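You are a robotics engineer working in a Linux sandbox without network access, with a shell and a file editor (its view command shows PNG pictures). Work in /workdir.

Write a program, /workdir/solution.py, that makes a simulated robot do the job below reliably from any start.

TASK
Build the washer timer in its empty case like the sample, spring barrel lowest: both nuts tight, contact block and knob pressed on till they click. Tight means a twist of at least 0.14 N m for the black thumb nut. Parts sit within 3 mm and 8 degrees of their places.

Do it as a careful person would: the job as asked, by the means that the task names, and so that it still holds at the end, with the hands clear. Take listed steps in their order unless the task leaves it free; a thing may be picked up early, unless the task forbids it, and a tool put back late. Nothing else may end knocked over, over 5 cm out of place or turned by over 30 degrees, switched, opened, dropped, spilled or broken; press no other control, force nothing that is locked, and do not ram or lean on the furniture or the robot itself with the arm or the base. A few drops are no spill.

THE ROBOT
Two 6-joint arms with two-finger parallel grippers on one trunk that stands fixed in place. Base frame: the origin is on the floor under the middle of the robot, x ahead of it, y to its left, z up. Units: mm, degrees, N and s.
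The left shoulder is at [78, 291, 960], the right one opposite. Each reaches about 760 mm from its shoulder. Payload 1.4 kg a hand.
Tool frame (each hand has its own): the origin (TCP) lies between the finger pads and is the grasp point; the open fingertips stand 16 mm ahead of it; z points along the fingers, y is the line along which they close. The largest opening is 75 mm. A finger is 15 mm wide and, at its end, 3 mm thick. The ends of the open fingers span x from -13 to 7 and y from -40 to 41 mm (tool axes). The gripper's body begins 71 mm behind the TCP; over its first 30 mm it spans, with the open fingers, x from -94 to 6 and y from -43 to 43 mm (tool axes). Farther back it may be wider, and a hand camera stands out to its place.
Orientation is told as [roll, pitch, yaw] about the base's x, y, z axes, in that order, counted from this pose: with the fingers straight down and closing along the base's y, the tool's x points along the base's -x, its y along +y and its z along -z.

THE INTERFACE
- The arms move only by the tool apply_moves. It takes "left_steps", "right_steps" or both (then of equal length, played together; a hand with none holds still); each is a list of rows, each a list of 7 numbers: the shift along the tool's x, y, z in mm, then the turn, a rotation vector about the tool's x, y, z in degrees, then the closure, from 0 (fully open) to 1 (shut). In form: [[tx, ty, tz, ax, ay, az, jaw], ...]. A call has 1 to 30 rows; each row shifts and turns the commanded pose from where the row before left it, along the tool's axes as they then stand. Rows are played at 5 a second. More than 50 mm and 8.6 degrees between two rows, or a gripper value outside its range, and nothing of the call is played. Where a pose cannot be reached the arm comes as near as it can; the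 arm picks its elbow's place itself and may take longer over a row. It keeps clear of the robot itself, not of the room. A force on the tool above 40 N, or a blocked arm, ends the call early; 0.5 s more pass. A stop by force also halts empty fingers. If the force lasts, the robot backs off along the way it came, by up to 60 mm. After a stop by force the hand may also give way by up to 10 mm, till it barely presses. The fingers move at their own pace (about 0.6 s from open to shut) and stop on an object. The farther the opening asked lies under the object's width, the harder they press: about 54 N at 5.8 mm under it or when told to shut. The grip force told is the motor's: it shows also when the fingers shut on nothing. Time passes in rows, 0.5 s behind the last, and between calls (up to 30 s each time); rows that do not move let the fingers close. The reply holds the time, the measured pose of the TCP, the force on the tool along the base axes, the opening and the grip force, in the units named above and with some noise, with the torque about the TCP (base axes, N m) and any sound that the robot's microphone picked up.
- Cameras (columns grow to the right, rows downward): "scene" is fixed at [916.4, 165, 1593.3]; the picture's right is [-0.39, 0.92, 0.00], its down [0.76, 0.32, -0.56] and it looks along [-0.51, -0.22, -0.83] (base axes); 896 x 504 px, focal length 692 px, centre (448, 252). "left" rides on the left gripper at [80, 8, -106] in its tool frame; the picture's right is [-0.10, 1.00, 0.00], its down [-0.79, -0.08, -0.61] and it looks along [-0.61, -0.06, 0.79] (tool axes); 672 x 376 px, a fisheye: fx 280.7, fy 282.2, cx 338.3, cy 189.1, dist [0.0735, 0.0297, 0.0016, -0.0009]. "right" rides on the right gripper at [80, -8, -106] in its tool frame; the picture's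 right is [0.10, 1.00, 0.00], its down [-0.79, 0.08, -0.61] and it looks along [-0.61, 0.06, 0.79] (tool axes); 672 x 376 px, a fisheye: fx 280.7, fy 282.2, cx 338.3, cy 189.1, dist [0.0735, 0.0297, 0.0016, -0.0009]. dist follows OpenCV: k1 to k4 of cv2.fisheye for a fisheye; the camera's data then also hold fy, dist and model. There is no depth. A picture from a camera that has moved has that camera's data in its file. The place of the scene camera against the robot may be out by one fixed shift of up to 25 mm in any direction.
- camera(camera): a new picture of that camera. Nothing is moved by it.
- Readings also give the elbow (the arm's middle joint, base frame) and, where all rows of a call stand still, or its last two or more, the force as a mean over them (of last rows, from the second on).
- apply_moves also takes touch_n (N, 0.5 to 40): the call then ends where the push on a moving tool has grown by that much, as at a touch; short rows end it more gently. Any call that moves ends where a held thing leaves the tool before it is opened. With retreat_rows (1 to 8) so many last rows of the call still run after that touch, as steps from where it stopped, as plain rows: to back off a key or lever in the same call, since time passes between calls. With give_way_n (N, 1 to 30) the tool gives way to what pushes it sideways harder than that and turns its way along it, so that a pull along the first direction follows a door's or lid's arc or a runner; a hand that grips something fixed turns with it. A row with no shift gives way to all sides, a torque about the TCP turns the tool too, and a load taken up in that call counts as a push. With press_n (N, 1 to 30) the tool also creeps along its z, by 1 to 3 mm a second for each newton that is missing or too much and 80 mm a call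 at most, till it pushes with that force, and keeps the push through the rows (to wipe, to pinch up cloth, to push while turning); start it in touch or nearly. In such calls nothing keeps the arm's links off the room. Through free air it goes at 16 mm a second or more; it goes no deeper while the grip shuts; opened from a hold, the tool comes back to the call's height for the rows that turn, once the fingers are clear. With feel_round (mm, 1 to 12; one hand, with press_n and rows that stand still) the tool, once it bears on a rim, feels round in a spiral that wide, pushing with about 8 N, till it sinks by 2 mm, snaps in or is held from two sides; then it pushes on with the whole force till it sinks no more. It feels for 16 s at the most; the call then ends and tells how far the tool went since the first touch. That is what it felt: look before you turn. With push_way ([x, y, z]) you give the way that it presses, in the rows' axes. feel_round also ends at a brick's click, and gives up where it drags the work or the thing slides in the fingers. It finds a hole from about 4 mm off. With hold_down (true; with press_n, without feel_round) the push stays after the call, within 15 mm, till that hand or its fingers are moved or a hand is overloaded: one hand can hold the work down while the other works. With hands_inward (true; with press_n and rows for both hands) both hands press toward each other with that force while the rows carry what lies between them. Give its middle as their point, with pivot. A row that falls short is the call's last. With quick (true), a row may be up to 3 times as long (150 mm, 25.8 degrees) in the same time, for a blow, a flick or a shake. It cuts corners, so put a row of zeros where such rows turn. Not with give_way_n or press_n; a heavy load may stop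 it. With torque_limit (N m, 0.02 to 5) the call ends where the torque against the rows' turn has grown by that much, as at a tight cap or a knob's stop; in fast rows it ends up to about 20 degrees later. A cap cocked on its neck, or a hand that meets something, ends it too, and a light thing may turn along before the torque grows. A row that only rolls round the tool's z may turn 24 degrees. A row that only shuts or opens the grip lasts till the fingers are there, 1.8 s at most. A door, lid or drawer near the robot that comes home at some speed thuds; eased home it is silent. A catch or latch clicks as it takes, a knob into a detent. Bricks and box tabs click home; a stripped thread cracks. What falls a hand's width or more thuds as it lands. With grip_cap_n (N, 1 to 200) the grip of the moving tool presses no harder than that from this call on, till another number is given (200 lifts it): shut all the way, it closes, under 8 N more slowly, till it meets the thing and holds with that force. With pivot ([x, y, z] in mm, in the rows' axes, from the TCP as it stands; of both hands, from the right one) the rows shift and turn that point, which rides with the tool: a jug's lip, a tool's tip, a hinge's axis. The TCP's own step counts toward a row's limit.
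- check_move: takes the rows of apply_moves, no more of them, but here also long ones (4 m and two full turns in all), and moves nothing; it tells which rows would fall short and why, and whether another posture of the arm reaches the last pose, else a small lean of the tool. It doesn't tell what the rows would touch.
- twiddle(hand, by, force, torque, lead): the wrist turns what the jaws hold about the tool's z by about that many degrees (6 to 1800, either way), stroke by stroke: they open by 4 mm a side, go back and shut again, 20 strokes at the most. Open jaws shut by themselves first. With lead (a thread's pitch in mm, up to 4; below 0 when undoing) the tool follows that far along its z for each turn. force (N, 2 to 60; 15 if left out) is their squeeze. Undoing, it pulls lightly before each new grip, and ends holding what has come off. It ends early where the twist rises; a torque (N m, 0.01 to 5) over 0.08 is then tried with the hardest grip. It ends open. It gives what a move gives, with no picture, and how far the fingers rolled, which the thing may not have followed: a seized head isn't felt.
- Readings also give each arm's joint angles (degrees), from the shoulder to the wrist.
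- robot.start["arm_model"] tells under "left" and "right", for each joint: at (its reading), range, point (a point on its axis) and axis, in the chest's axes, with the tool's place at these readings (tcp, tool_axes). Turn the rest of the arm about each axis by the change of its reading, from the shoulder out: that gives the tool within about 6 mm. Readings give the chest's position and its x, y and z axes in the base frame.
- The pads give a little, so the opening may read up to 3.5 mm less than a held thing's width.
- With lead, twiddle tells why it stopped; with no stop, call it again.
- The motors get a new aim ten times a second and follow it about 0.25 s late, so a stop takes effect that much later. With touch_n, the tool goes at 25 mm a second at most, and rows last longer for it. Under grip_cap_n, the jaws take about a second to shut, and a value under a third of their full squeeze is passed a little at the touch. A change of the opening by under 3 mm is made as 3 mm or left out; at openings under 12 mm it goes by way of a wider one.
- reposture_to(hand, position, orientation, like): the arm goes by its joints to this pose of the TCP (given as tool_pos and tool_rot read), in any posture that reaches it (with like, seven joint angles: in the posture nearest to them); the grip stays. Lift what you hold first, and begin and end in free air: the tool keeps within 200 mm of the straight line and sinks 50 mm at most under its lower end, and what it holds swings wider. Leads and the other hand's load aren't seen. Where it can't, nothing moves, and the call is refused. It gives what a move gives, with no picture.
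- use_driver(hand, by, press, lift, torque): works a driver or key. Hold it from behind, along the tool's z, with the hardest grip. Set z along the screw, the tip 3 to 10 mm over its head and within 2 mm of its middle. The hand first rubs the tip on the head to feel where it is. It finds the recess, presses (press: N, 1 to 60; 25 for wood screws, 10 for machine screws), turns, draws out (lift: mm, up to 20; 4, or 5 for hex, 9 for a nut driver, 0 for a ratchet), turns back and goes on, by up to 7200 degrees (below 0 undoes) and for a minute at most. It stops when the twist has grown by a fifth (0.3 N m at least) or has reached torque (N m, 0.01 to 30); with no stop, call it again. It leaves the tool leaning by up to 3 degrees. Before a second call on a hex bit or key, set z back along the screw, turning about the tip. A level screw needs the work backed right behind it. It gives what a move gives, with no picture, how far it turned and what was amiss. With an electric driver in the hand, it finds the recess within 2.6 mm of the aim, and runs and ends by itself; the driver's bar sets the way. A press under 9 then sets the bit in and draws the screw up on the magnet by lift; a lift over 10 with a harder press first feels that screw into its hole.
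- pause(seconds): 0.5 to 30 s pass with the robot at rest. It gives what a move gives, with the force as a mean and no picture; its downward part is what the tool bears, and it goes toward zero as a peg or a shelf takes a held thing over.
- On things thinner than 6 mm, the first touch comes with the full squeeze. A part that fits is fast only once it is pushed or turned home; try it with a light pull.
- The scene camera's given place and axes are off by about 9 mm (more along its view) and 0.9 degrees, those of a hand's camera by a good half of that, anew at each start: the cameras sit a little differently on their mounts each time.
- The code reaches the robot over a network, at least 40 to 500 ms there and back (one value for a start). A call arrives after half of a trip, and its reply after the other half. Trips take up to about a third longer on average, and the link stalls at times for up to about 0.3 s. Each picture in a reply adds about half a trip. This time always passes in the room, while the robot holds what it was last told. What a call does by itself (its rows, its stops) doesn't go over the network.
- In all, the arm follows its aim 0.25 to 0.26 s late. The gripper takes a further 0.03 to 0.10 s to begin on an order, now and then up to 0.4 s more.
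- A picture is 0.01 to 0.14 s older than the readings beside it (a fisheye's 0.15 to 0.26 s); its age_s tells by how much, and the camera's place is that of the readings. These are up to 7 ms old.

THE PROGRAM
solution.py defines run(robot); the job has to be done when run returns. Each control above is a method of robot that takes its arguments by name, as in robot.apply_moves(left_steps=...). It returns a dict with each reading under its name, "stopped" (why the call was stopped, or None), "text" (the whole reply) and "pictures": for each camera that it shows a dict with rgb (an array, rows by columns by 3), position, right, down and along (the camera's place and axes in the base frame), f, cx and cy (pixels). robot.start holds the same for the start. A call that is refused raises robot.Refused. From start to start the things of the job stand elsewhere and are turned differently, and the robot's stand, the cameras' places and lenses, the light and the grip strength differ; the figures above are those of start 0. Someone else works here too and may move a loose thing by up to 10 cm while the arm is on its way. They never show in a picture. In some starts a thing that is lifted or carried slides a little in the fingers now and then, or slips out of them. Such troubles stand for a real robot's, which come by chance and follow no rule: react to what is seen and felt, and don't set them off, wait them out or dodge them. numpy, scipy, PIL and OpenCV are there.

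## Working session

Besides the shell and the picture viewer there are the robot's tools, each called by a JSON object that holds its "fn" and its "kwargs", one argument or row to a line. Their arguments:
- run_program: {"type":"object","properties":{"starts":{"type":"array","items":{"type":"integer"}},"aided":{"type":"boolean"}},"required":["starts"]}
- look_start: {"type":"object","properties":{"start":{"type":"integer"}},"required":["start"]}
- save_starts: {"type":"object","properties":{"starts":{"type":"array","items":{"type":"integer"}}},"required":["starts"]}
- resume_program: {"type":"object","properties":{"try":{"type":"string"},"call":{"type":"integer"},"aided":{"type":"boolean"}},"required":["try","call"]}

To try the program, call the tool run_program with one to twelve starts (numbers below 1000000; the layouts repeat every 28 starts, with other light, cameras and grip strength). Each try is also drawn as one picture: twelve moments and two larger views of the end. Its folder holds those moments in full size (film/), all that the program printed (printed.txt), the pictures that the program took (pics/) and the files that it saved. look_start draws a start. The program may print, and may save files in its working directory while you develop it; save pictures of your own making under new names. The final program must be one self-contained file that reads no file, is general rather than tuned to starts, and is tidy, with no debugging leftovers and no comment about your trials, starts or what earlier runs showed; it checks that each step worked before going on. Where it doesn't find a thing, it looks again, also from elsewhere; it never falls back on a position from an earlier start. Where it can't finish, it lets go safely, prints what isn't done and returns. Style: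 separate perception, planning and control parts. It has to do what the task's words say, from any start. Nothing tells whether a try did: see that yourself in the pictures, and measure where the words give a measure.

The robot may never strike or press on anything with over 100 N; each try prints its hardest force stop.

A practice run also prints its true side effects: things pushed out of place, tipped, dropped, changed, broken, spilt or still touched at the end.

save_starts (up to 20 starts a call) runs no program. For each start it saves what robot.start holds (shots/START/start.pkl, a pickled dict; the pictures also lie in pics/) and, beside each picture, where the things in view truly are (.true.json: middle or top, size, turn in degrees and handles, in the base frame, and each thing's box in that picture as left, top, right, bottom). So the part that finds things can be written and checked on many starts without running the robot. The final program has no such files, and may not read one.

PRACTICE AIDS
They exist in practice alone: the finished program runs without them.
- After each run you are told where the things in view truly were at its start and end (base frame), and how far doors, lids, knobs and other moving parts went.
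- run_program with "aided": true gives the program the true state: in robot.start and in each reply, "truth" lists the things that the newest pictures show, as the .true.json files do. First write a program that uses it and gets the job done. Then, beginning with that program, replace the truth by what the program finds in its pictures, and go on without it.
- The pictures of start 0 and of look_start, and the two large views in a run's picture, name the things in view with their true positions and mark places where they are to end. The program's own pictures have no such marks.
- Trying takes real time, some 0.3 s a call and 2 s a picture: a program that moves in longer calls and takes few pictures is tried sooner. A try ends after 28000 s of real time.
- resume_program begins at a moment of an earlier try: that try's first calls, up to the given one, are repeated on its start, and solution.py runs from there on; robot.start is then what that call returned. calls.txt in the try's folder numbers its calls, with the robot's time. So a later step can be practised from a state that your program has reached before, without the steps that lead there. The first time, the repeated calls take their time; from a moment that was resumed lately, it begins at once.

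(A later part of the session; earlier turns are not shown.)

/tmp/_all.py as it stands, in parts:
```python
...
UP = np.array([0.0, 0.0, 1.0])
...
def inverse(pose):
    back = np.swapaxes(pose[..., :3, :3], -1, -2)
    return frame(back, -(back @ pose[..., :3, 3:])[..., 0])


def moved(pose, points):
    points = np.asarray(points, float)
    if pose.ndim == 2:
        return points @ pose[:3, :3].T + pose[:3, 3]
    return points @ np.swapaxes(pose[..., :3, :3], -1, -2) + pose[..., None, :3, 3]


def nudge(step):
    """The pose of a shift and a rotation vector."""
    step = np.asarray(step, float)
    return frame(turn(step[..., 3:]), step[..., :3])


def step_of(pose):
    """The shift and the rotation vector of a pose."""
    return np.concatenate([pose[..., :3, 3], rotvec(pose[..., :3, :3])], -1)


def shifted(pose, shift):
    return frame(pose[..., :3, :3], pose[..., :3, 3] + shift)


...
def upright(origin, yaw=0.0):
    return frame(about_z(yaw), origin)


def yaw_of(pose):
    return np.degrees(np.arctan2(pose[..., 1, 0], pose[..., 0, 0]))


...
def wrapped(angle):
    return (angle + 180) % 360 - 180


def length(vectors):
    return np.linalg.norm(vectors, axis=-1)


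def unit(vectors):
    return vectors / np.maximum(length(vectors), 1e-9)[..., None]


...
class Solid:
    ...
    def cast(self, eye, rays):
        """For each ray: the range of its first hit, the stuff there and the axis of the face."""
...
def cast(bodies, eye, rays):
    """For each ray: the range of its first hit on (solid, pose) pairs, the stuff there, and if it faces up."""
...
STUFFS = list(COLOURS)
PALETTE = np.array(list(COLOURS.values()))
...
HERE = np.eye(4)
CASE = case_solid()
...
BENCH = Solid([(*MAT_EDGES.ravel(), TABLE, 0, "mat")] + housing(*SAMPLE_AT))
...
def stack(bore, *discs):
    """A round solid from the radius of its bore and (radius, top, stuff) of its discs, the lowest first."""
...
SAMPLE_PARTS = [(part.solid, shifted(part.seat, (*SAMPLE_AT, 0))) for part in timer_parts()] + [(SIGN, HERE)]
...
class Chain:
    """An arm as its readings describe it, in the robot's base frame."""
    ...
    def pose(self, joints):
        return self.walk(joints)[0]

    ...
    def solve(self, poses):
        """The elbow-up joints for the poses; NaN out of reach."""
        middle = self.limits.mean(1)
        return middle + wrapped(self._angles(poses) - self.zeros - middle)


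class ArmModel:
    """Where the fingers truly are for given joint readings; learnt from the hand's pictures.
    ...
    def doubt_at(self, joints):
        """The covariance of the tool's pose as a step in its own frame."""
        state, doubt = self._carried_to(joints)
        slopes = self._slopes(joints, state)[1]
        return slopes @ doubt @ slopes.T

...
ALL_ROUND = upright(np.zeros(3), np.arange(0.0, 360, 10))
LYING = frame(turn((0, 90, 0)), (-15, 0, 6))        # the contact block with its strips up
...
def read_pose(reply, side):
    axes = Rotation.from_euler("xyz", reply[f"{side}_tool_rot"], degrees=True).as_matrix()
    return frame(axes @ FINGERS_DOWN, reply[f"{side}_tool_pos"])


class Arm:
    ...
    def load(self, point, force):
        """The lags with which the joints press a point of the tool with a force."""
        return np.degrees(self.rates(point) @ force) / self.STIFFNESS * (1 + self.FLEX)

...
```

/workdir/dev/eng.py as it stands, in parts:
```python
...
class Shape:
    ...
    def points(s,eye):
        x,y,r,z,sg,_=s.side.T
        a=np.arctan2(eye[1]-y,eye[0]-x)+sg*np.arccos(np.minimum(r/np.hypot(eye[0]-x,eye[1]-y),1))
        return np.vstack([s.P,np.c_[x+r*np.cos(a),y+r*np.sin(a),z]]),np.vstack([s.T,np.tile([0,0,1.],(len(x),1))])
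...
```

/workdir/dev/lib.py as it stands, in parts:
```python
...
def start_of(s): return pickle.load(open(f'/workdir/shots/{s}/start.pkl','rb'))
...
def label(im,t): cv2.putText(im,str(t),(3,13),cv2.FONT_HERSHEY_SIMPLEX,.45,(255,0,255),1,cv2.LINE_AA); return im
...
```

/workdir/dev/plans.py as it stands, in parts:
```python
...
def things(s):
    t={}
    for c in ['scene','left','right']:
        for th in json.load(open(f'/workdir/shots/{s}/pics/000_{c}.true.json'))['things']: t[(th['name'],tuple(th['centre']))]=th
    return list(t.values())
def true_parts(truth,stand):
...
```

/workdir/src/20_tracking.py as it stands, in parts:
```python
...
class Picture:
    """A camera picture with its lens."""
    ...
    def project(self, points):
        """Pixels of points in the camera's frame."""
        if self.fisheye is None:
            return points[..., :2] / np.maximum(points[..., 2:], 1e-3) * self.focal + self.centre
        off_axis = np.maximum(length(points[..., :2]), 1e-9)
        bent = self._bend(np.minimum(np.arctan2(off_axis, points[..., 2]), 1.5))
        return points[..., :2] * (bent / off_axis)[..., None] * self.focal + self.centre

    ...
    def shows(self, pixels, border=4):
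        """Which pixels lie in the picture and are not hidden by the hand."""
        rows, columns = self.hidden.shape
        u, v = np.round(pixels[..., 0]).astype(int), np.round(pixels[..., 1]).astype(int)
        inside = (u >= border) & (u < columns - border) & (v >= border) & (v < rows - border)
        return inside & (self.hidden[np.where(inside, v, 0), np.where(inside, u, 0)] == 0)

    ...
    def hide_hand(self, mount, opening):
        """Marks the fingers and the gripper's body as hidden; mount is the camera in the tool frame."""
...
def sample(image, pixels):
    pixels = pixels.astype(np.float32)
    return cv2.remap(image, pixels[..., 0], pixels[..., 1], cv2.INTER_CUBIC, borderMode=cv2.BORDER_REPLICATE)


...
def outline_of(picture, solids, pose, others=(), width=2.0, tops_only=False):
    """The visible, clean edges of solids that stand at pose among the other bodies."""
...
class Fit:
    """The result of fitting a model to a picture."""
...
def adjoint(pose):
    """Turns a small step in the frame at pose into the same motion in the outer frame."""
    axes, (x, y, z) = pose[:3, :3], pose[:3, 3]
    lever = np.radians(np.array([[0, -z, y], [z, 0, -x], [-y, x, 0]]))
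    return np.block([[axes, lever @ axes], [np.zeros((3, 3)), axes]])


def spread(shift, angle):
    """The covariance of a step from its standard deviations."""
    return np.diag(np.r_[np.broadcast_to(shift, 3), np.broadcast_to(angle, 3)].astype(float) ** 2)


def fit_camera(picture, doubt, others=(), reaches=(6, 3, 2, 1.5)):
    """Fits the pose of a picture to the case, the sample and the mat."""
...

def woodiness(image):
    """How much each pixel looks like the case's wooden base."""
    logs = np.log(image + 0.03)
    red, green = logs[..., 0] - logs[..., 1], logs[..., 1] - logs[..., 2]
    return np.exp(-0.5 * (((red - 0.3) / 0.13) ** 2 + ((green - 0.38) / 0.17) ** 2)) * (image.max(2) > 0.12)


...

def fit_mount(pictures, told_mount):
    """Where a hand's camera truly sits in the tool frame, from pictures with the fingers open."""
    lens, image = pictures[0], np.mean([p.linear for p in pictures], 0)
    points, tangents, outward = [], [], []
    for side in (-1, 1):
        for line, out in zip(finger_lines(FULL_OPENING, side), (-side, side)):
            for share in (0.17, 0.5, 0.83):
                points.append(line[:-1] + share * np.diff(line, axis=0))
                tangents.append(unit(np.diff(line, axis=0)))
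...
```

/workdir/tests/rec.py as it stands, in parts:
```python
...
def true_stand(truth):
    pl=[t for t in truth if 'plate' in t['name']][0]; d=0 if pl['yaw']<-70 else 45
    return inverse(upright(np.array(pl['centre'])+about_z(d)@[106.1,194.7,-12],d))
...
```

```bash
cd /workdir; python3 - <<'EOF'
p='src/20_tracking.py'; s=open(p).read()
i=s.index('def woodiness'); j=s.index('def fit_mount')
s=s[:i]+s[j:]
open(p,'w').write(s)
EOF
cat > src/25_finding.py <<'EOF'
# ======================================================================================
# Perception: finding the case and the loose parts
# ======================================================================================

BENCH_HEIGHT = 738.0


def hue(image):
    """Red over green and green over blue, as logarithms."""
    return -np.diff(np.log(image + 0.03), axis=-1)


def tint(image, middle, width):
    """How near each pixel comes to a hue."""
    return np.exp(-0.5 * np.sum(((hue(image) - middle) / width) ** 2, -1), dtype=np.float32) * (image.max(-1) > 0.12)


def woodiness(image):
    return tint(image, (0.3, 0.38), (0.13, 0.17))


def ground_grid(low, high, pitch, height=0.0):
    x, y = (np.arange(a, b, pitch) for a, b in zip(low, high))
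    return np.stack(np.meshgrid(x, y, [height], indexing="ij"), -1)[:, :, 0]


def find_case(picture):
    """The robot's base in the case frame, roughly, from the wooden bases on the green mat."""
    picture.pose = picture.told
    grid = ground_grid((-100, -900), (1100, 900), 4, BENCH_HEIGHT + 10)
    pixels = picture.pixels(grid)
    looks = np.dstack([woodiness(picture.image), tint(picture.image, (-0.14, 0.2), (0.1, 0.15))])
    looks = sample(cv2.GaussianBlur(looks, (0, 0), 1), pixels) * picture.shows(pixels)[..., None]
    window = ground_grid((-320, -320), (321, 321), 4, 100)
    _, stuff, _ = cast([(CASE, HERE), (BENCH, HERE)], 1e5 * UP, unit(window - 1e5 * UP).reshape(-1, 3))
    stuff = stuff.reshape(window.shape[:2])
    templates = [cv2.GaussianBlur(np.select([stuff == STUFFS.index(s) for s in ("wood", "mat", "tray")], weights,
                                            0).astype(np.float32), (0, 0), 1)
                 for weights in ((5, -0.3, -1), (0, 0.3, -0.5))]
    found = []
    for yaw in np.arange(0.0, 360, 3):
        spin = cv2.getRotationMatrix2D((80, 80), yaw, 1)
        score = sum(cv2.filter2D(looks[..., k], -1, cv2.warpAffine(template, spin, template.shape))
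                    for k, template in enumerate(templates))
        found.append((score.max(), yaw, *grid.reshape(-1, 3)[score.argmax()]))
    _, yaw, x, y, _ = max(found)
    return inverse(upright((x, y, BENCH_HEIGHT), yaw))


def search_camera(picture, doubt, others=()):
    """Fits the pose of a picture within a wide doubt, beginning with the outlines of the wooden bases."""
    guess = picture.pose
    outline = outline_of(picture, (CASE, BENCH), HERE, width=0.5)
    wooden = outline.stuff == STUFFS.index("wood")
    k = np.flatnonzero(wooden[:, 0] != wooden[:, 1])[::4]
    if len(k) < 10:
        return Fit(guess)
    inward = outline.normals[k] * np.where(wooden[k, 1:], 1, -1)
    wood, root = woodiness(picture.image), np.linalg.cholesky(doubt)
    random = np.random.default_rng(0)

    def ranked(middle, share, blur, count):
        soft = cv2.GaussianBlur(wood, (0, 0), blur)
        steps = np.vstack([middle, middle + share * random.normal(size=(count, 6)) @ root.T])
        pixels = picture.project(moved(inverse(guess @ nudge(steps)), outline.points[k]))
        rise = sample(soft, pixels + 2 * inward) - sample(soft, pixels - (2 + blur) * inward)
        return steps[np.argsort(-(rise * picture.shows(pixels)).sum(1))]

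    fits = []
    for step in ranked(np.zeros(6), 1.3, 4, 8000)[:4]:
        for share, blur in ((0.4, 3), (0.2, 2), (0.1, 1.5)):
            step = ranked(step, share, blur, 1000)[0]
        picture.pose = guess @ nudge(step)
        fits.append(fit_camera(picture, doubt / 4, others, (6, 4, 3, 2, 1.5)))
    picture.pose = guess
    return max(fits, key=lambda fit: fit.support)
EOF
cat > dev/f1.py <<'EOF'
from plans import *
out={}
FIX=[*SAMPLE_PARTS]
for s in range(28):
    S=start_of(s); truth=things(s); st=true_stand(truth); pic=Picture(S['pictures']['scene']); t0=time.time()
    stand=find_case(pic); t1=time.time(); pic.pose=stand@pic.told
    far=length(pic.pose[:3,3]); 
    around=adjoint(inverse(pic.pose)); doubt=around@spread((4,4,20),(1,1,1.5))@around.T+spread(1,.05)
    f=search_camera(pic,doubt,FIX); pic.pose=f.pose; out[s,'scene']=f.pose
    o=f'{s} rough {step_of(stand@inverse(st))[[0,1,5]]} {f.support:.2f}/{f.count} fine {step_of(f.pose@inverse(pic.told)@inverse(st))} t {t1-t0:.1f} {time.time()-t1:.1f}'
    for h in ('left','right'):
        p=Picture(S['pictures'][h]); ch=Chain(S['arm_model'][h],np.array([0,0,960.])); m=ArmModel(ch,stand); T=read_pose(S,h); mount=inverse(T)@p.told; q=ch.solve(T)
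        p.pose=stand@p.told; p.hide_hand(mount,75); a=adjoint(inverse(mount))
        if p.shows(p.pixels(np.array([[0,0,0.]])),30)[0]:
            f=search_camera(p,a@m.doubt_at(q)@a.T,FIX); o+=f' {h[0]} {f.support:.2f}/{f.count}'; out[s,h]=f.pose
    print(o,flush=True)
pickle.dump(out,open('poses.pkl','wb'))
EOF
cd dev; python3 f1.py
```

```text
0 rough [ 1.45 -4.7   0.  ] 0.85/1413 fine [ 0.81 -3.98 -9.69  0.27  0.22  0.23] t 1.3 0.9 r 0.86/305
1 rough [-6.33 14.39  0.  ] 0.85/1086 fine [-7.31 17.03 -4.03  0.02  0.82 -0.68] t 1.3 0.8 l 0.89/541 r 0.75/474
2 rough [5.69 9.44 0.  ] 0.94/888 fine [ 8.14  2.57  8.28  0.81 -0.69  0.22] t 1.3 0.8 l 0.89/442 r 0.88/508
3 rough [-10.57   0.25   0.  ] 0.90/942 fine [-11.68  -0.15  -4.7    0.13   0.49   0.44] t 1.3 0.8 l 0.87/465 r 0.88/612
4 rough [-2.79  2.37  0.  ] 0.85/878 fine [-7.6   2.18 -7.24  0.3   0.15  0.79] t 1.2 0.8 l 0.89/498 r 0.79/318
5 rough [ 0.03 -0.46  0.  ] 0.87/1005 fine [ 4.38  0.92 -1.73  0.34 -0.19  0.24] t 1.2 0.8 r 0.88/337
6 rough [ 0.74 11.56  0.  ] 0.93/746 fine [ 2.06 12.76  1.1   0.66  0.52 -0.35] t 1.2 0.8 r 0.90/398
7 rough [-6.33 -4.    0.  ] 0.93/739 fine [-7.95 -0.83 -7.71  0.43 -0.    0.97] t 1.2 0.8 l 0.82/536 r 0.89/358
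8 rough [-7.9 13.7  0. ] 0.79/1143 fine [-10.01  10.77 -11.18  -0.04  -0.16  -0.35] t 1.2 0.8 l 0.84/1003 r 0.84/827
9 rough [-12.69   6.61   0.  ] 0.87/685 fine [ -6.92  11.09 -17.44  -0.04   0.52  -0.76] t 1.2 0.8 r 0.90/226
10 rough [ 5.69 -7.53  0.  ] 0.83/1001 fine [  1.7   -5.93 -10.52  -0.1    0.63  -0.16] t 1.2 0.8 l 0.77/535 r 0.90/659
11 rough [-14.11 -11.78   0.  ] 0.88/760 fine [-13.04  -9.98   0.53  -0.1    0.3   -0.39] t 1.2 0.8 l 0.82/502 r 0.89/791
12 rough [-14.11   6.61   0.  ] 0.95/690 fine [-14.24  12.09  -9.46   0.1    0.42  -0.52] t 1.2 0.8 l 0.72/553
13 rough [-19.06  -9.65   0.  ] 0.78/828 fine [-18.35  -9.97  -7.97   0.     0.71  -0.33] t 1.2 0.7 r 0.84/568
14 rough [ 0.03 27.82  0.  ] 0.85/1080 fine [  1.     3.51 -24.68   0.99  -0.77  -0.9 ] t 1.2 0.8 l 0.87/643
15 rough [-19.9   9.7   0. ] 0.91/1364 fine [-22.01   3.65  -9.7    0.39   0.93   0.02] t 1.3 1.0 l 0.85/710 r 0.89/801
16 rough [14.18  5.2   0.  ] 0.86/979 fine [  7.92  -2.09 -16.68   0.8   -0.58  -0.39] t 1.4 0.9 l 0.78/591
17 rough [16.1  1.7  0. ] 0.83/1224 fine [  8.84   2.16 -15.7    0.69  -0.7    0.1 ] t 1.3 0.9 l 0.85/695 r 0.87/900
18 rough [ 8.52 -0.46  0.  ] 0.94/1506 fine [10.69 -1.23 -2.43  0.19  0.   -0.17] t 1.3 1.0 r 0.89/736
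19 rough [-7.9 25.7  0. ] 0.86/1095 fine [ -6.14  12.69 -13.88   0.68  -0.76  -0.28] t 1.3 0.9 l 0.83/699 r 0.86/913
20 rough [17.   -0.46  0.  ] 0.86/782 fine [15.65 -0.63 -2.46 -0.23 -0.05  0.96] t 1.3 0.8
21 rough [-5.9 25.7  0. ] 0.82/984 fine [-1.68 23.88  3.14  1.17  0.7  -0.62] t 1.4 0.8 r 0.90/1250
22 rough [-1.38 -3.29  0.  ] 0.90/1045 fine [ -7.99  -3.46 -15.62   0.3    0.66   0.39] t 1.3 0.9 r 0.73/725
23 rough [  4.1 -14.3   0. ] 0.84/1065 fine [  0.64 -13.01 -14.24  -0.01  -0.05  -0.05] t 1.3 0.8 l 0.87/1099 r 0.91/914
24 rough [-23.9  -2.3   0. ] 0.80/900 fine [-24.81   0.04  -6.51   0.36   0.23  -0.62] t 1.3 0.7 l 0.90/1061 r 0.84/1127
25 rough [-9.16  4.49  0.  ] 0.93/708 fine [-8.09  4.95 -4.83  0.01  0.78 -0.1 ] t 1.3 0.8 l 0.61/411 r 0.81/617
26 rough [-7.9 -2.3  0. ] 0.83/1205 fine [-15.92  -5.31 -21.01   0.18   0.22   0.27] t 1.3 0.8 l 0.84/786 r 0.87/725
27 rough [ -9.16 -16.72   0.  ] 0.95/843 fine [-10.44 -17.1   -3.32  -1.01  -0.02   0.45] t 1.3 0.7 r 0.83/636
```

```bash
cd /workdir/dev; cat > f2.py <<'EOF'
from plans import *
poses=pickle.load(open('poses.pkl','rb'))
ims=[]; cam=sys.argv[1]
rows=[]
for s in range(28):
    if (s,cam) not in poses: continue
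    S=start_of(s); truth=things(s); st=true_stand(truth); parts=true_parts(truth,st); pic=Picture(S['pictures'][cam]); pic.pose=poses[s,cam]
    col=[]
    for p in parts:
        if 'plate' in p.name: continue
        if p.pose is None: col.append(np.zeros((66,66,3),np.uint8)); continue
        c=moved(p.pose,p.solid.middle); z=p.pose[2,3]+(p.solid.cylinders[0,4] if p.round else 6)
        g=ground_grid(c[:2]-33,c[:2]+32.5,1,z); px=pic.pixels(g); col.append((np.clip(sample(pic.image,px),0,1)*pic.shows(px)[...,None]*255).astype(np.uint8))
    rows.append(label(np.vstack(col),s))
cv2.imwrite('/workdir/v/a.png',np.hstack(rows)[...,::-1])
EOF
python3 f2.py scene
```

```text
(no output)
```

View /workdir/v/a.png

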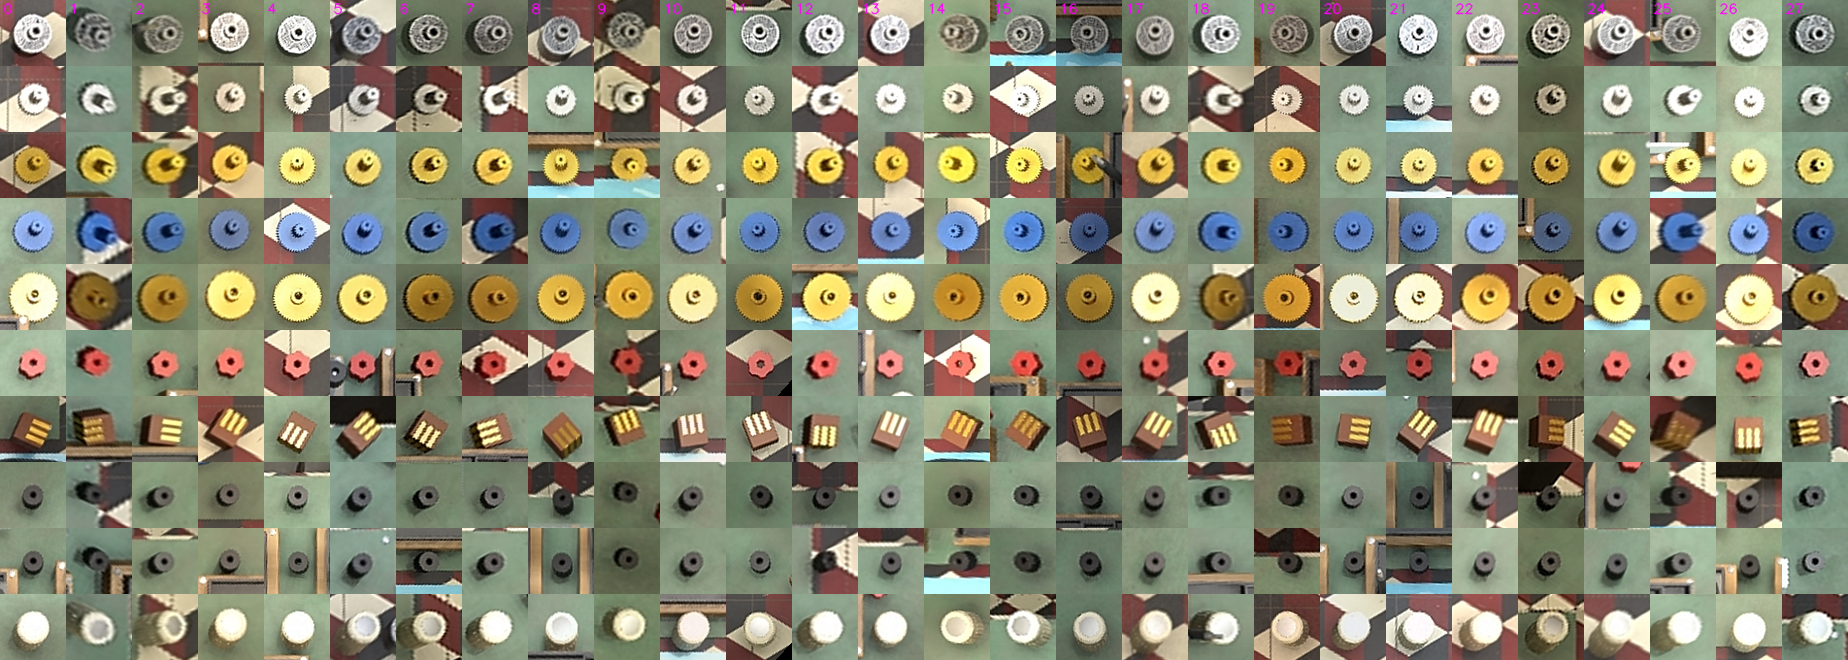

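```bash
cd /workdir/dev; cat > f3.py <<'EOF'
from plans import *
poses=pickle.load(open('poses.pkl','rb')); data={}
def picture(s,cam):
    S=start_of(s); pic=Picture(S['pictures'][cam]); pic.pose=poses[s,cam]
    if cam!='scene': pic.hide_hand(inverse(read_pose(S,cam))@pic.told,75); pic.hidden=cv2.dilate(pic.hidden,np.ones((21,21),np.uint8))
    return pic
if __name__=='__main__':
  for (s,cam) in poses:
    truth=things(s); st=true_stand(truth); parts=true_parts(truth,st); pic=picture(s,cam)
    g=ground_grid((-160,-290),(70,280),6).reshape(-1,3); px=pic.pixels(g); ok=pic.shows(px); mat=np.median(sample(pic.image,px[None])[0][ok],0)
    data.setdefault('mat',[]).append(np.r_[hue(mat),mat.max(),1,cam=='scene'])
    for p in parts:
        if 'plate' in p.name or p.pose is None: continue
        if p.round: R,z=p.solid.cylinders[0,[2,4]]; pts=moved(p.pose,ALL_ROUND[:,:3,0]*(R-3.5)+UP*z)
        else: pts=moved(p.pose,[(-6,y,z) for y in np.linspace(-11,11,8) for z in (3,5,7)])
        px=pic.pixels(pts)
        if not pic.shows(px,12).all(): continue
        c=np.median(sample(pic.image,px[None])[0],0); data.setdefault(p.name,[]).append(np.r_[hue(c),c.max(),c.mean()/mat.mean(),cam=='scene'])
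  for k,v in data.items():
    v=np.array(v)
    for sc in (1,0):
        w=v[v[:,4]==sc]; print(f'{k:14s}',sc,len(w),*(np.percentile(w[:,j],(2,15,50,85,98)) for j in range(4)))
EOF
python3 f3.py
```

```text
mat            1 28 [-0.14 -0.11 -0.08 -0.05 -0.01] [0.11 0.14 0.17 0.22 0.26] [0.4  0.47 0.55 0.62 0.67] [1. 1. 1. 1. 1.]
mat            0 42 [-0.17 -0.12 -0.08 -0.05 -0.02] [0.13 0.15 0.2  0.25 0.27] [0.39 0.43 0.49 0.58 0.68] [1. 1. 1. 1. 1.]
spring barrel  1 28 [-0.03 -0.01  0.01  0.03  0.07] [-0.03 -0.01  0.03  0.1   0.15] [0.4  0.47 0.58 0.87 0.98] [0.86 0.95 1.19 1.53 1.89]
spring barrel  0 30 [-0.05 -0.02  0.03  0.05  0.08] [0.   0.05 0.09 0.15 0.17] [0.33 0.36 0.52 0.67 0.76] [0.8  0.87 1.   1.47 1.71]
white gear     1 28 [-0.01 -0.    0.01  0.04  0.08] [0.   0.02 0.04 0.12 0.15] [0.67 0.83 0.96 1.   1.  ] [1.55 1.62 1.81 1.96 2.07]
white gear     0 31 [-0.02  0.    0.02  0.05  0.07] [0.01 0.03 0.06 0.13 0.15] [0.53 0.79 0.86 0.99 1.  ] [1.07 1.61 1.86 2.12 2.26]
yellow gear    1 28 [0.01 0.05 0.13 0.2  0.24] [0.4  0.55 0.85 1.   1.24] [0.75 0.88 0.97 1.   1.  ] [1.1  1.34 1.45 1.53 1.71]
yellow gear    0 26 [0.02 0.07 0.15 0.18 0.21] [0.67 0.8  0.93 1.09 1.19] [0.75 0.81 0.92 1.   1.  ] [1.05 1.27 1.53 1.64 1.72]
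blue gear      1 28 [-0.45 -0.38 -0.27 -0.19 -0.17] [-0.45 -0.43 -0.36 -0.29 -0.24] [0.5  0.64 0.76 0.92 0.96] [0.76 0.99 1.14 1.3  1.35]
blue gear      0 32 [-0.5  -0.41 -0.34 -0.25 -0.21] [-0.46 -0.43 -0.39 -0.34 -0.25] [0.49 0.58 0.69 0.85 0.92] [0.81 0.94 1.08 1.27 1.35]
brass gear     1 28 [-0.    0.    0.22  0.27  0.32] [0.11 0.24 0.83 1.   1.09] [0.49 0.63 0.91 1.   1.  ] [0.66 0.9  1.38 1.74 2.  ]
brass gear     0 23 [0.06 0.23 0.26 0.29 0.3 ] [0.71 0.78 0.9  1.03 1.08] [0.45 0.59 0.74 0.89 1.  ] [0.8  0.93 1.07 1.36 1.77]
switch cam     1 28 [0.5  0.51 0.69 0.93 1.07] [0.01 0.05 0.09 0.14 0.21] [0.68 0.8  0.93 1.   1.  ] [0.84 0.99 1.15 1.33 1.37]
switch cam     0 29 [0.54 0.68 0.83 0.94 0.99] [0.08 0.1  0.14 0.18 0.23] [0.57 0.75 0.86 0.96 1.  ] [0.89 0.98 1.1  1.18 1.3 ]
contact block  1 28 [0.28 0.3  0.33 0.42 0.48] [0.15 0.17 0.23 0.31 0.36] [0.45 0.53 0.62 0.68 0.77] [0.59 0.82 0.93 1.01 1.19]
contact block  0 29 [0.27 0.36 0.42 0.45 0.47] [0.19 0.28 0.33 0.37 0.4 ] [0.42 0.46 0.54 0.61 0.72] [0.66 0.79 0.82 0.94 1.03]
thumb nut      1 56 [-0.03  0.01  0.03  0.06  0.11] [-0.02  0.01  0.04  0.1   0.13] [0.22 0.24 0.38 0.45 0.54] [0.39 0.51 0.68 0.88 0.95]
thumb nut      0 64 [-0.1  -0.02  0.02  0.06  0.11] [-0.01  0.04  0.1   0.16  0.22] [0.17 0.22 0.28 0.36 0.43] [0.42 0.48 0.57 0.77 0.89]
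knob           1 28 [-0.01 -0.    0.    0.04  0.09] [0.01 0.03 0.06 0.16 0.21] [0.71 0.88 0.99 1.   1.  ] [1.41 1.64 1.85 2.03 2.2 ]
knob           0 33 [-0.02 -0.    0.03  0.06  0.08] [0.02 0.07 0.11 0.17 0.2 ] [0.76 0.81 0.93 0.99 1.  ] [1.49 1.73 1.92 2.17 2.29]
```

```bash
cd /workdir; cat >> src/25_finding.py <<'EOF'


# The ranges of red over green, of green over blue and of the brightness of lit faces.
SHADES = {
    "grey": [(-0.04, 0.1), (-0.05, 0.2), (0.3, 1)], "white": [(-0.03, 0.09), (0, 0.17), (0.6, 1)],
    "yellow": [(0, 0.25), (0.45, 1.4), (0.6, 1)], "blue": [(-0.6, -0.17), (-0.55, -0.22), (0.4, 1)],
    "brass": [(0, 0.33), (0.2, 1.3), (0.35, 1)], "red": [(0.5, 1.2), (0, 0.25), (0.55, 1)],
    "brown": [(0.26, 0.5), (0.15, 0.42), (0.3, 0.8)], "black": [(-0.02, 0.12), (-0.02, 0.2), (0.1, 0.5)],
    "cream": [(-0.02, 0.1), (0, 0.22), (0.65, 1)], "bore": [(-1, 1), (-1, 1), (0, 0.3)],
    "clear": [(-0.1, 0.1), (-0.1, 0.17), (0.35, 1)],
}
WORKPLACE = np.array([(-200.0, -300.0), (130.0, 470.0)])


def shade_match(image, stuff):
    """How well the colour of each pixel goes with a stuff."""
    low, high = np.array(SHADES[stuff]).T
    shade = np.concatenate([hue(image), image.max(-1, keepdims=True)], -1)
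    return np.exp(-0.5 * np.sum(((shade - np.clip(shade, low, high)) / (0.04, 0.06, 0.07)) ** 2, -1), dtype=np.float32)


def edge_field(image):
    """The direction of the edge at each pixel as a doubled angle, with a length near one at clear edges."""
    soft = cv2.GaussianBlur(np.log(image + 0.15), (0, 0), 1)
    along_x, along_y = np.gradient(soft, axis=(0, 1))
    doubled = np.sum((along_x + 1j * along_y) ** 2, -1)
    doubled /= np.abs(doubled) + 0.04 ** 2
    return np.dstack([doubled.real, doubled.imag]).astype(np.float32)


def face_template(solid, stance):
    """The height of a solid's largest level face, and from above: its edge field and the stuffs on it."""
    half = int(solid.radius) + 4
    window = ground_grid((-half, -half), (half + 0.5, half + 0.5), 1.0)
    middle = moved(stance, solid.middle) * (1, 1, 0)
    reach, stuff, _ = cast([(solid, stance)], middle + 1e5 * UP, unit(window - 1e5 * UP).reshape(-1, 3))
    heights, stuff = (1e5 - reach).reshape(window.shape[:2]), stuff.reshape(window.shape[:2])
    height = np.median(heights[stuff > 0])
    stuff = np.where(heights > height + 1, np.median(stuff[stuff > 0]), stuff)
    field = edge_field(np.where(stuff[..., None] > 0, PALETTE[stuff.astype(int)], 2.0))
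    return height, field / np.sum(field ** 2), stuff


def sight_part(picture, part, stances, area, count=6):
    """The likeliest poses of a part within an area, with their scores; it rests in one of the stances."""
    height = face_template(part.solid, stances[0])[0]
    margin = int(part.solid.radius) + 4
    grid = ground_grid(area[0] - margin, area[1] + margin, 1.0, height)
    pixels = picture.pixels(grid)
    image = np.clip(sample(picture.image, pixels), 0, 1)
    shown = picture.shows(pixels, 2)
    field = edge_field(image) * cv2.erode(shown.astype(np.uint8), np.ones((5, 5)))[..., None]
    matches = {stuff: shade_match(image, STUFFS[stuff]) * shown for stuff in set(part.solid.stuff)}
    best, stance_at = np.zeros(shown.shape), np.zeros(shown.shape, int)
    for k, stance in enumerate(stances):
        _, edges, stuffs = face_template(part.solid, stance)
        outline = sum(cv2.filter2D(field[..., c], -1, edges[..., c]) for c in range(2))
        colour = sum(cv2.filter2D(match, -1, (stuffs == stuff) / np.sum(stuffs > 0)) for stuff, match in matches.items())
        score = np.maximum(outline, 0) * colour
        stance_at[score > best], best = k, np.maximum(best, score)
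    best[:margin] = best[-margin:] = best[:, :margin] = best[:, -margin:] = 0
    found = []
    for _ in range(count):
        at = np.unravel_index(best.argmax(), best.shape)
        stance = stances[stance_at[at]]
        found.append((best[at], shifted(stance, (grid[at] - moved(stance, part.solid.middle)) * (1, 1, 0))))
        best[length(grid - grid[at]) < 12] = 0
    return found
EOF
cat > dev/f4.py <<'EOF'
from f3 import *
def stances_of(p):
    return HERE[None] if p.round else ALL_ROUND@LYING
res={}
for (s,cam) in poses:
    if cam!='scene' and sys.argv[1]=='scene' or cam=='scene' and sys.argv[1]!='scene': continue
    truth=things(s); st=true_stand(truth); parts=true_parts(truth,st); pic=picture(s,cam); t0=time.time()
    for p in parts:
        if 'plate' in p.name or p.pose is None or p is parts[9]: continue
        same=[moved(q.pose,q.solid.middle) for q in parts if q.name==p.name]
        vis=[c for c in same if pic.shows(pic.pixels(c+ALL_ROUND[::3,:3,0]*p.solid.radius*.8)).all()]
        C=sight_part(pic,p,stances_of(p),WORKPLACE,8)
        isok=[min(length((moved(T,p.solid.middle)-c)[:2]) for c in same)<7 for sc,T in C]
        def what(T):
            c=moved(T,p.solid.middle)
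            for q in parts:
                if q.pose is not None and length((moved(q.pose,q.solid.middle)-c)[:2])<22: return q.name[:5]
            return 'smp' if c[1]<-110 and c[0]>-60 else 'case' if abs(c[0])<56 and abs(c[1])<80 else str(c[:2].round())
        fa=[(sc,what(T)) for (sc,T),o in zip(C,isok) if not o][0]
        for c in vis:
            t=max([sc for sc,T in C if length((moved(T,p.solid.middle)-c)[:2])<7],default=0)
            res.setdefault(p.name,[]).append((t,fa[0],fa[1],s,cam))
        if p.name=='contact block' and isok[0]: res.setdefault('yaw',[]).append(round(float(wrapped(yaw_of(C[0][1]@inverse(LYING))-yaw_of(p.pose@inverse(LYING))))))
print(time.time()-t0,res.pop('yaw'))
for k,v in res.items():
    t=np.array([x[:2] for x in v]); print(k,len(v),'true',np.percentile(t[:,0],(0,10,50)),'false',np.percentile(t[:,1],(50,90,100)),[(x[3],x[4][0],round(x[0],2),round(x[1],2),x[2]) for x in v if x[0]<x[1]+.05].__repr__().replace('np.float64','').replace('(0.','.').replace('), ',' '))
EOF
cd dev; python3 f4.py scene & python3 f4.py hand > /tmp/o2; wait; cat /tmp/o2
```

```text
3.4896998405456543 [4, 1, -3, 2, 0, -4, 3, 2, -1, -1, 1, -2, -5, 2, -2, -5, 3, 1, -2, -5, -3, -2, 1, -9, 4, -5, -1, 2]
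spring barrel 28 true [0.47 0.61 0.72] false [0.53 0.65 0.76] [(1, 's', .47 .63 'smp' (2, 's', .62 .62 'smp' (14, 's', .54 .73 'smp' (15, 's', .76 .76 'smp' (16, 's', .65 .64 'smp' (19, 's', .65 .62 'smp' (24, 's', .7 .65 'smp' (27, 's', .68 .63 'smp')]
white gear 28 true [0.43 0.49 0.72] false [0.74 0.81 0.84] [(0, 's', .72 .74 'knob' (1, 's', .49 .82 'knob' (2, 's', .49 .8 'knob' (3, 's', .74 .74 'knob' (4, 's', .63 .72 'knob' (5, 's', .55 .81 'knob' (6, 's', .47 .81 'knob' (7, 's', .43 .7 'knob' (8, 's', .72 .76 'knob' (9, 's', .6 .81 'knob' (10, 's', .76 .74 'knob' (11, 's', .74 .75 'knob' (12, 's', .56 .74 'knob' (14, 's', .74 .74 'knob' (15, 's', .51 .72 'knob' (16, 's', .73 .84 'knob' (17, 's', .81 .81 'knob' (18, 's', .57 .69 'knob' (19, 's', .74 .79 'knob' (23, 's', .59 .7 'knob' (25, 's', .52 .6 'knob' (27, 's', .65 .73 'knob')]
yellow gear 28 true [0.31 0.63 0.74] false [0.34 0.41 0.43] []
blue gear 28 true [0.51 0.65 0.72] false [0.1  0.15 0.17] []
brass gear 28 true [0.   0.51 0.82] false [0.39 0.5  0.69] [(0, 's', .46 .48 'yello' (1, 's', 0, .69 'brass' (20, 's', .25 .35 '[ 38. 417.]')]
switch cam 28 true [0.36 0.45 0.62] false [0.16 0.23 0.29] []
contact block 28 true [0.3  0.39 0.49] false [0.16 0.21 0.24] []
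thumb nut 56 true [0.29 0.47 0.61] false [0.6  0.66 0.68] [(0, 's', .67 .63 'smp' (0, 's', .67 .63 'smp' (1, 's', .44 .62 'smp' (1, 's', .51 .62 'smp' (3, 's', .6 .64 'smp' (3, 's', .64 .64 'smp' (4, 's', .52 .68 'smp' (4, 's', .6 .68 'smp' (5, 's', .54 .58 'smp' (5, 's', .58 .58 'smp' (8, 's', .53 .57 'smp' (8, 's', .58 .57 'smp' (9, 's', .64 .62 'smp' (9, 's', .63 .62 'smp' (10, 's', .67 .63 'smp' (11, 's', .67 .67 'smp' (11, 's', .64 .67 'smp' (12, 's', .37 .44 'smp' (13, 's', .49 .66 'smp' (13, 's', .65 .66 'smp' (14, 's', .51 .54 'smp' (15, 's', .61 .58 'smp' (16, 's', .62 .63 'smp' (16, 's', .64 .63 'smp' (17, 's', .63 .59 'smp' (17, 's', .6 .59 'smp' (18, 's', .57 .58 'smp' (20, 's', .62 .66 'smp' (20, 's', .63 .66 'smp' (21, 's', .51 .65 'smp' (21, 's', .45 .65 'smp' (22, 's', .57 .58 'smp' (23, 's', .54 .68 'smp' (23, 's', .66 .68 'smp' (24, 's', .46 .6 'smp' (24, 's', .64 .6 'smp' (26, 's', .6 .61 'smp' (27, 's', .48 .61 'smp' (27, 's', .29 .61 'smp')]
knob 28 true [0.66 0.72 0.86] false [0.78 0.83 0.86] [(2, 's', .71 .86 'smp' (5, 's', .8 .81 'smp' (11, 's', .79 .83 'smp' (18, 's', .7 .85 'smp' (20, 's', .73 .82 'smp' (21, 's', .66 .82 'smp' (23, 's', .77 .72 'smp' (24, 's', .74 .8 'smp' (27, 's', .78 .79 'smp')]
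3.5191256999969482 [4, 1, 1, -3, 2, 0, -4, 3, 2, -1, -1, -1, 1, -2, -2, -5, 2, -5, 3, -2, 5, -5, -2, 1, 1, 11, -6, 4, -1, -1, 2]
spring barrel 31 true [0.   0.   0.57] false [0.63 0.8  0.87] [(0, 'r', 0, .68 'sprin' (1, 'r', .34 .54 'knob' (2, 'r', .47 .42 '[  7. 321.]' (3, 'l', .57 .61 'knob' (3, 'r', 0, .76 'knob' (4, 'r', 0, .77 'knob' (7, 'l', .72 .71 'knob' (8, 'r', .64 .63 'knob' (9, 'r', 0, .66 'sprin' (10, 'l', 0, .61 'knob' (12, 'l', 0, .81 'knob' (15, 'l', 0, .69 'knob' (16, 'l', .44 .66 'knob' (17, 'l', .27 .49 'white' (18, 'r', .57 .65 'knob' (19, 'l', .45 .56 'knob' (21, 'r', .8 .87 'smp' (24, 'r', .64 .85 'smp' (25, 'l', .62 .8 'knob' (25, 'r', 0, .65 'knob' (27, 'r', .54 .69 'knob')]
white gear 32 true [0.   0.48 0.78] false [0.72 0.8  0.82] [(1, 'r', .55 .68 'knob' (2, 'l', .8 .8 'knob' (2, 'r', 0, .7 '[-51. 318.]' (6, 'r', .54 .66 'knob' (9, 'r', 0, .77 'knob' (12, 'l', .66 .71 'knob' (13, 'r', .62 .77 'knob' (19, 'r', .47 .77 'knob' (21, 'r', .7 .78 'smp' (23, 'r', .78 .81 'knob' (24, 'l', .78 .77 'knob' (25, 'l', 0, .82 'white' (27, 'r', .6 .64 '[-140.  261.]')]
yellow gear 26 true [0.   0.53 0.79] false [0.24 0.4  0.67] [(0, 'r', 0, .67 'yello' (22, 'r', .08 .63 'yello')]
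blue gear 32 true [0.   0.49 0.75] false [0.11 0.2  0.77] [(1, 'r', .14 .47 'blue ' (3, 'r', 0, .6 'blue ' (25, 'l', .03 .77 'blue ')]
switch cam 30 true [0.   0.58 0.66] false [0.22 0.46 0.68] [(9, 'r', 0, .68 'switc')]
contact block 29 true [0.22 0.26 0.38] false [0.18 0.22 0.24] [(4, 'r', .23 .24 '[-60.  41.]' (10, 'l', .26 .22 '[-35.  80.]')]
thumb nut 65 true [0.   0.38 0.62] false [0.37 0.57 0.72] [(3, 'r', 0, .34 '[ 31. 189.]' (3, 'r', .37 .34 '[ 31. 189.]' (8, 'l', .39 .53 'smp' (8, 'r', .51 .59 'smp' (9, 'r', 0, .63 'thumb' (10, 'l', .54 .5 'smp' (12, 'l', 0, .44 '[-194.  102.]' (22, 'r', 0, .32 'case' (23, 'l', .56 .58 'smp' (24, 'l', .45 .43 'smp' (24, 'r', .59 .63 'smp' (25, 'l', 0, .53 'thumb' (26, 'l', .56 .72 'smp')]
knob 34 true [0.   0.74 0.88] false [0.53 0.7  0.88] [(25, 'l', 0, .88 'white' (26, 'r', .61 .71 'smp')]
brass gear 23 true [0.   0.59 0.84] false [0.41 0.61 0.83] [(13, 'r', 0, .71 'brass' (25, 'l', 0, .83 'brass')]
```

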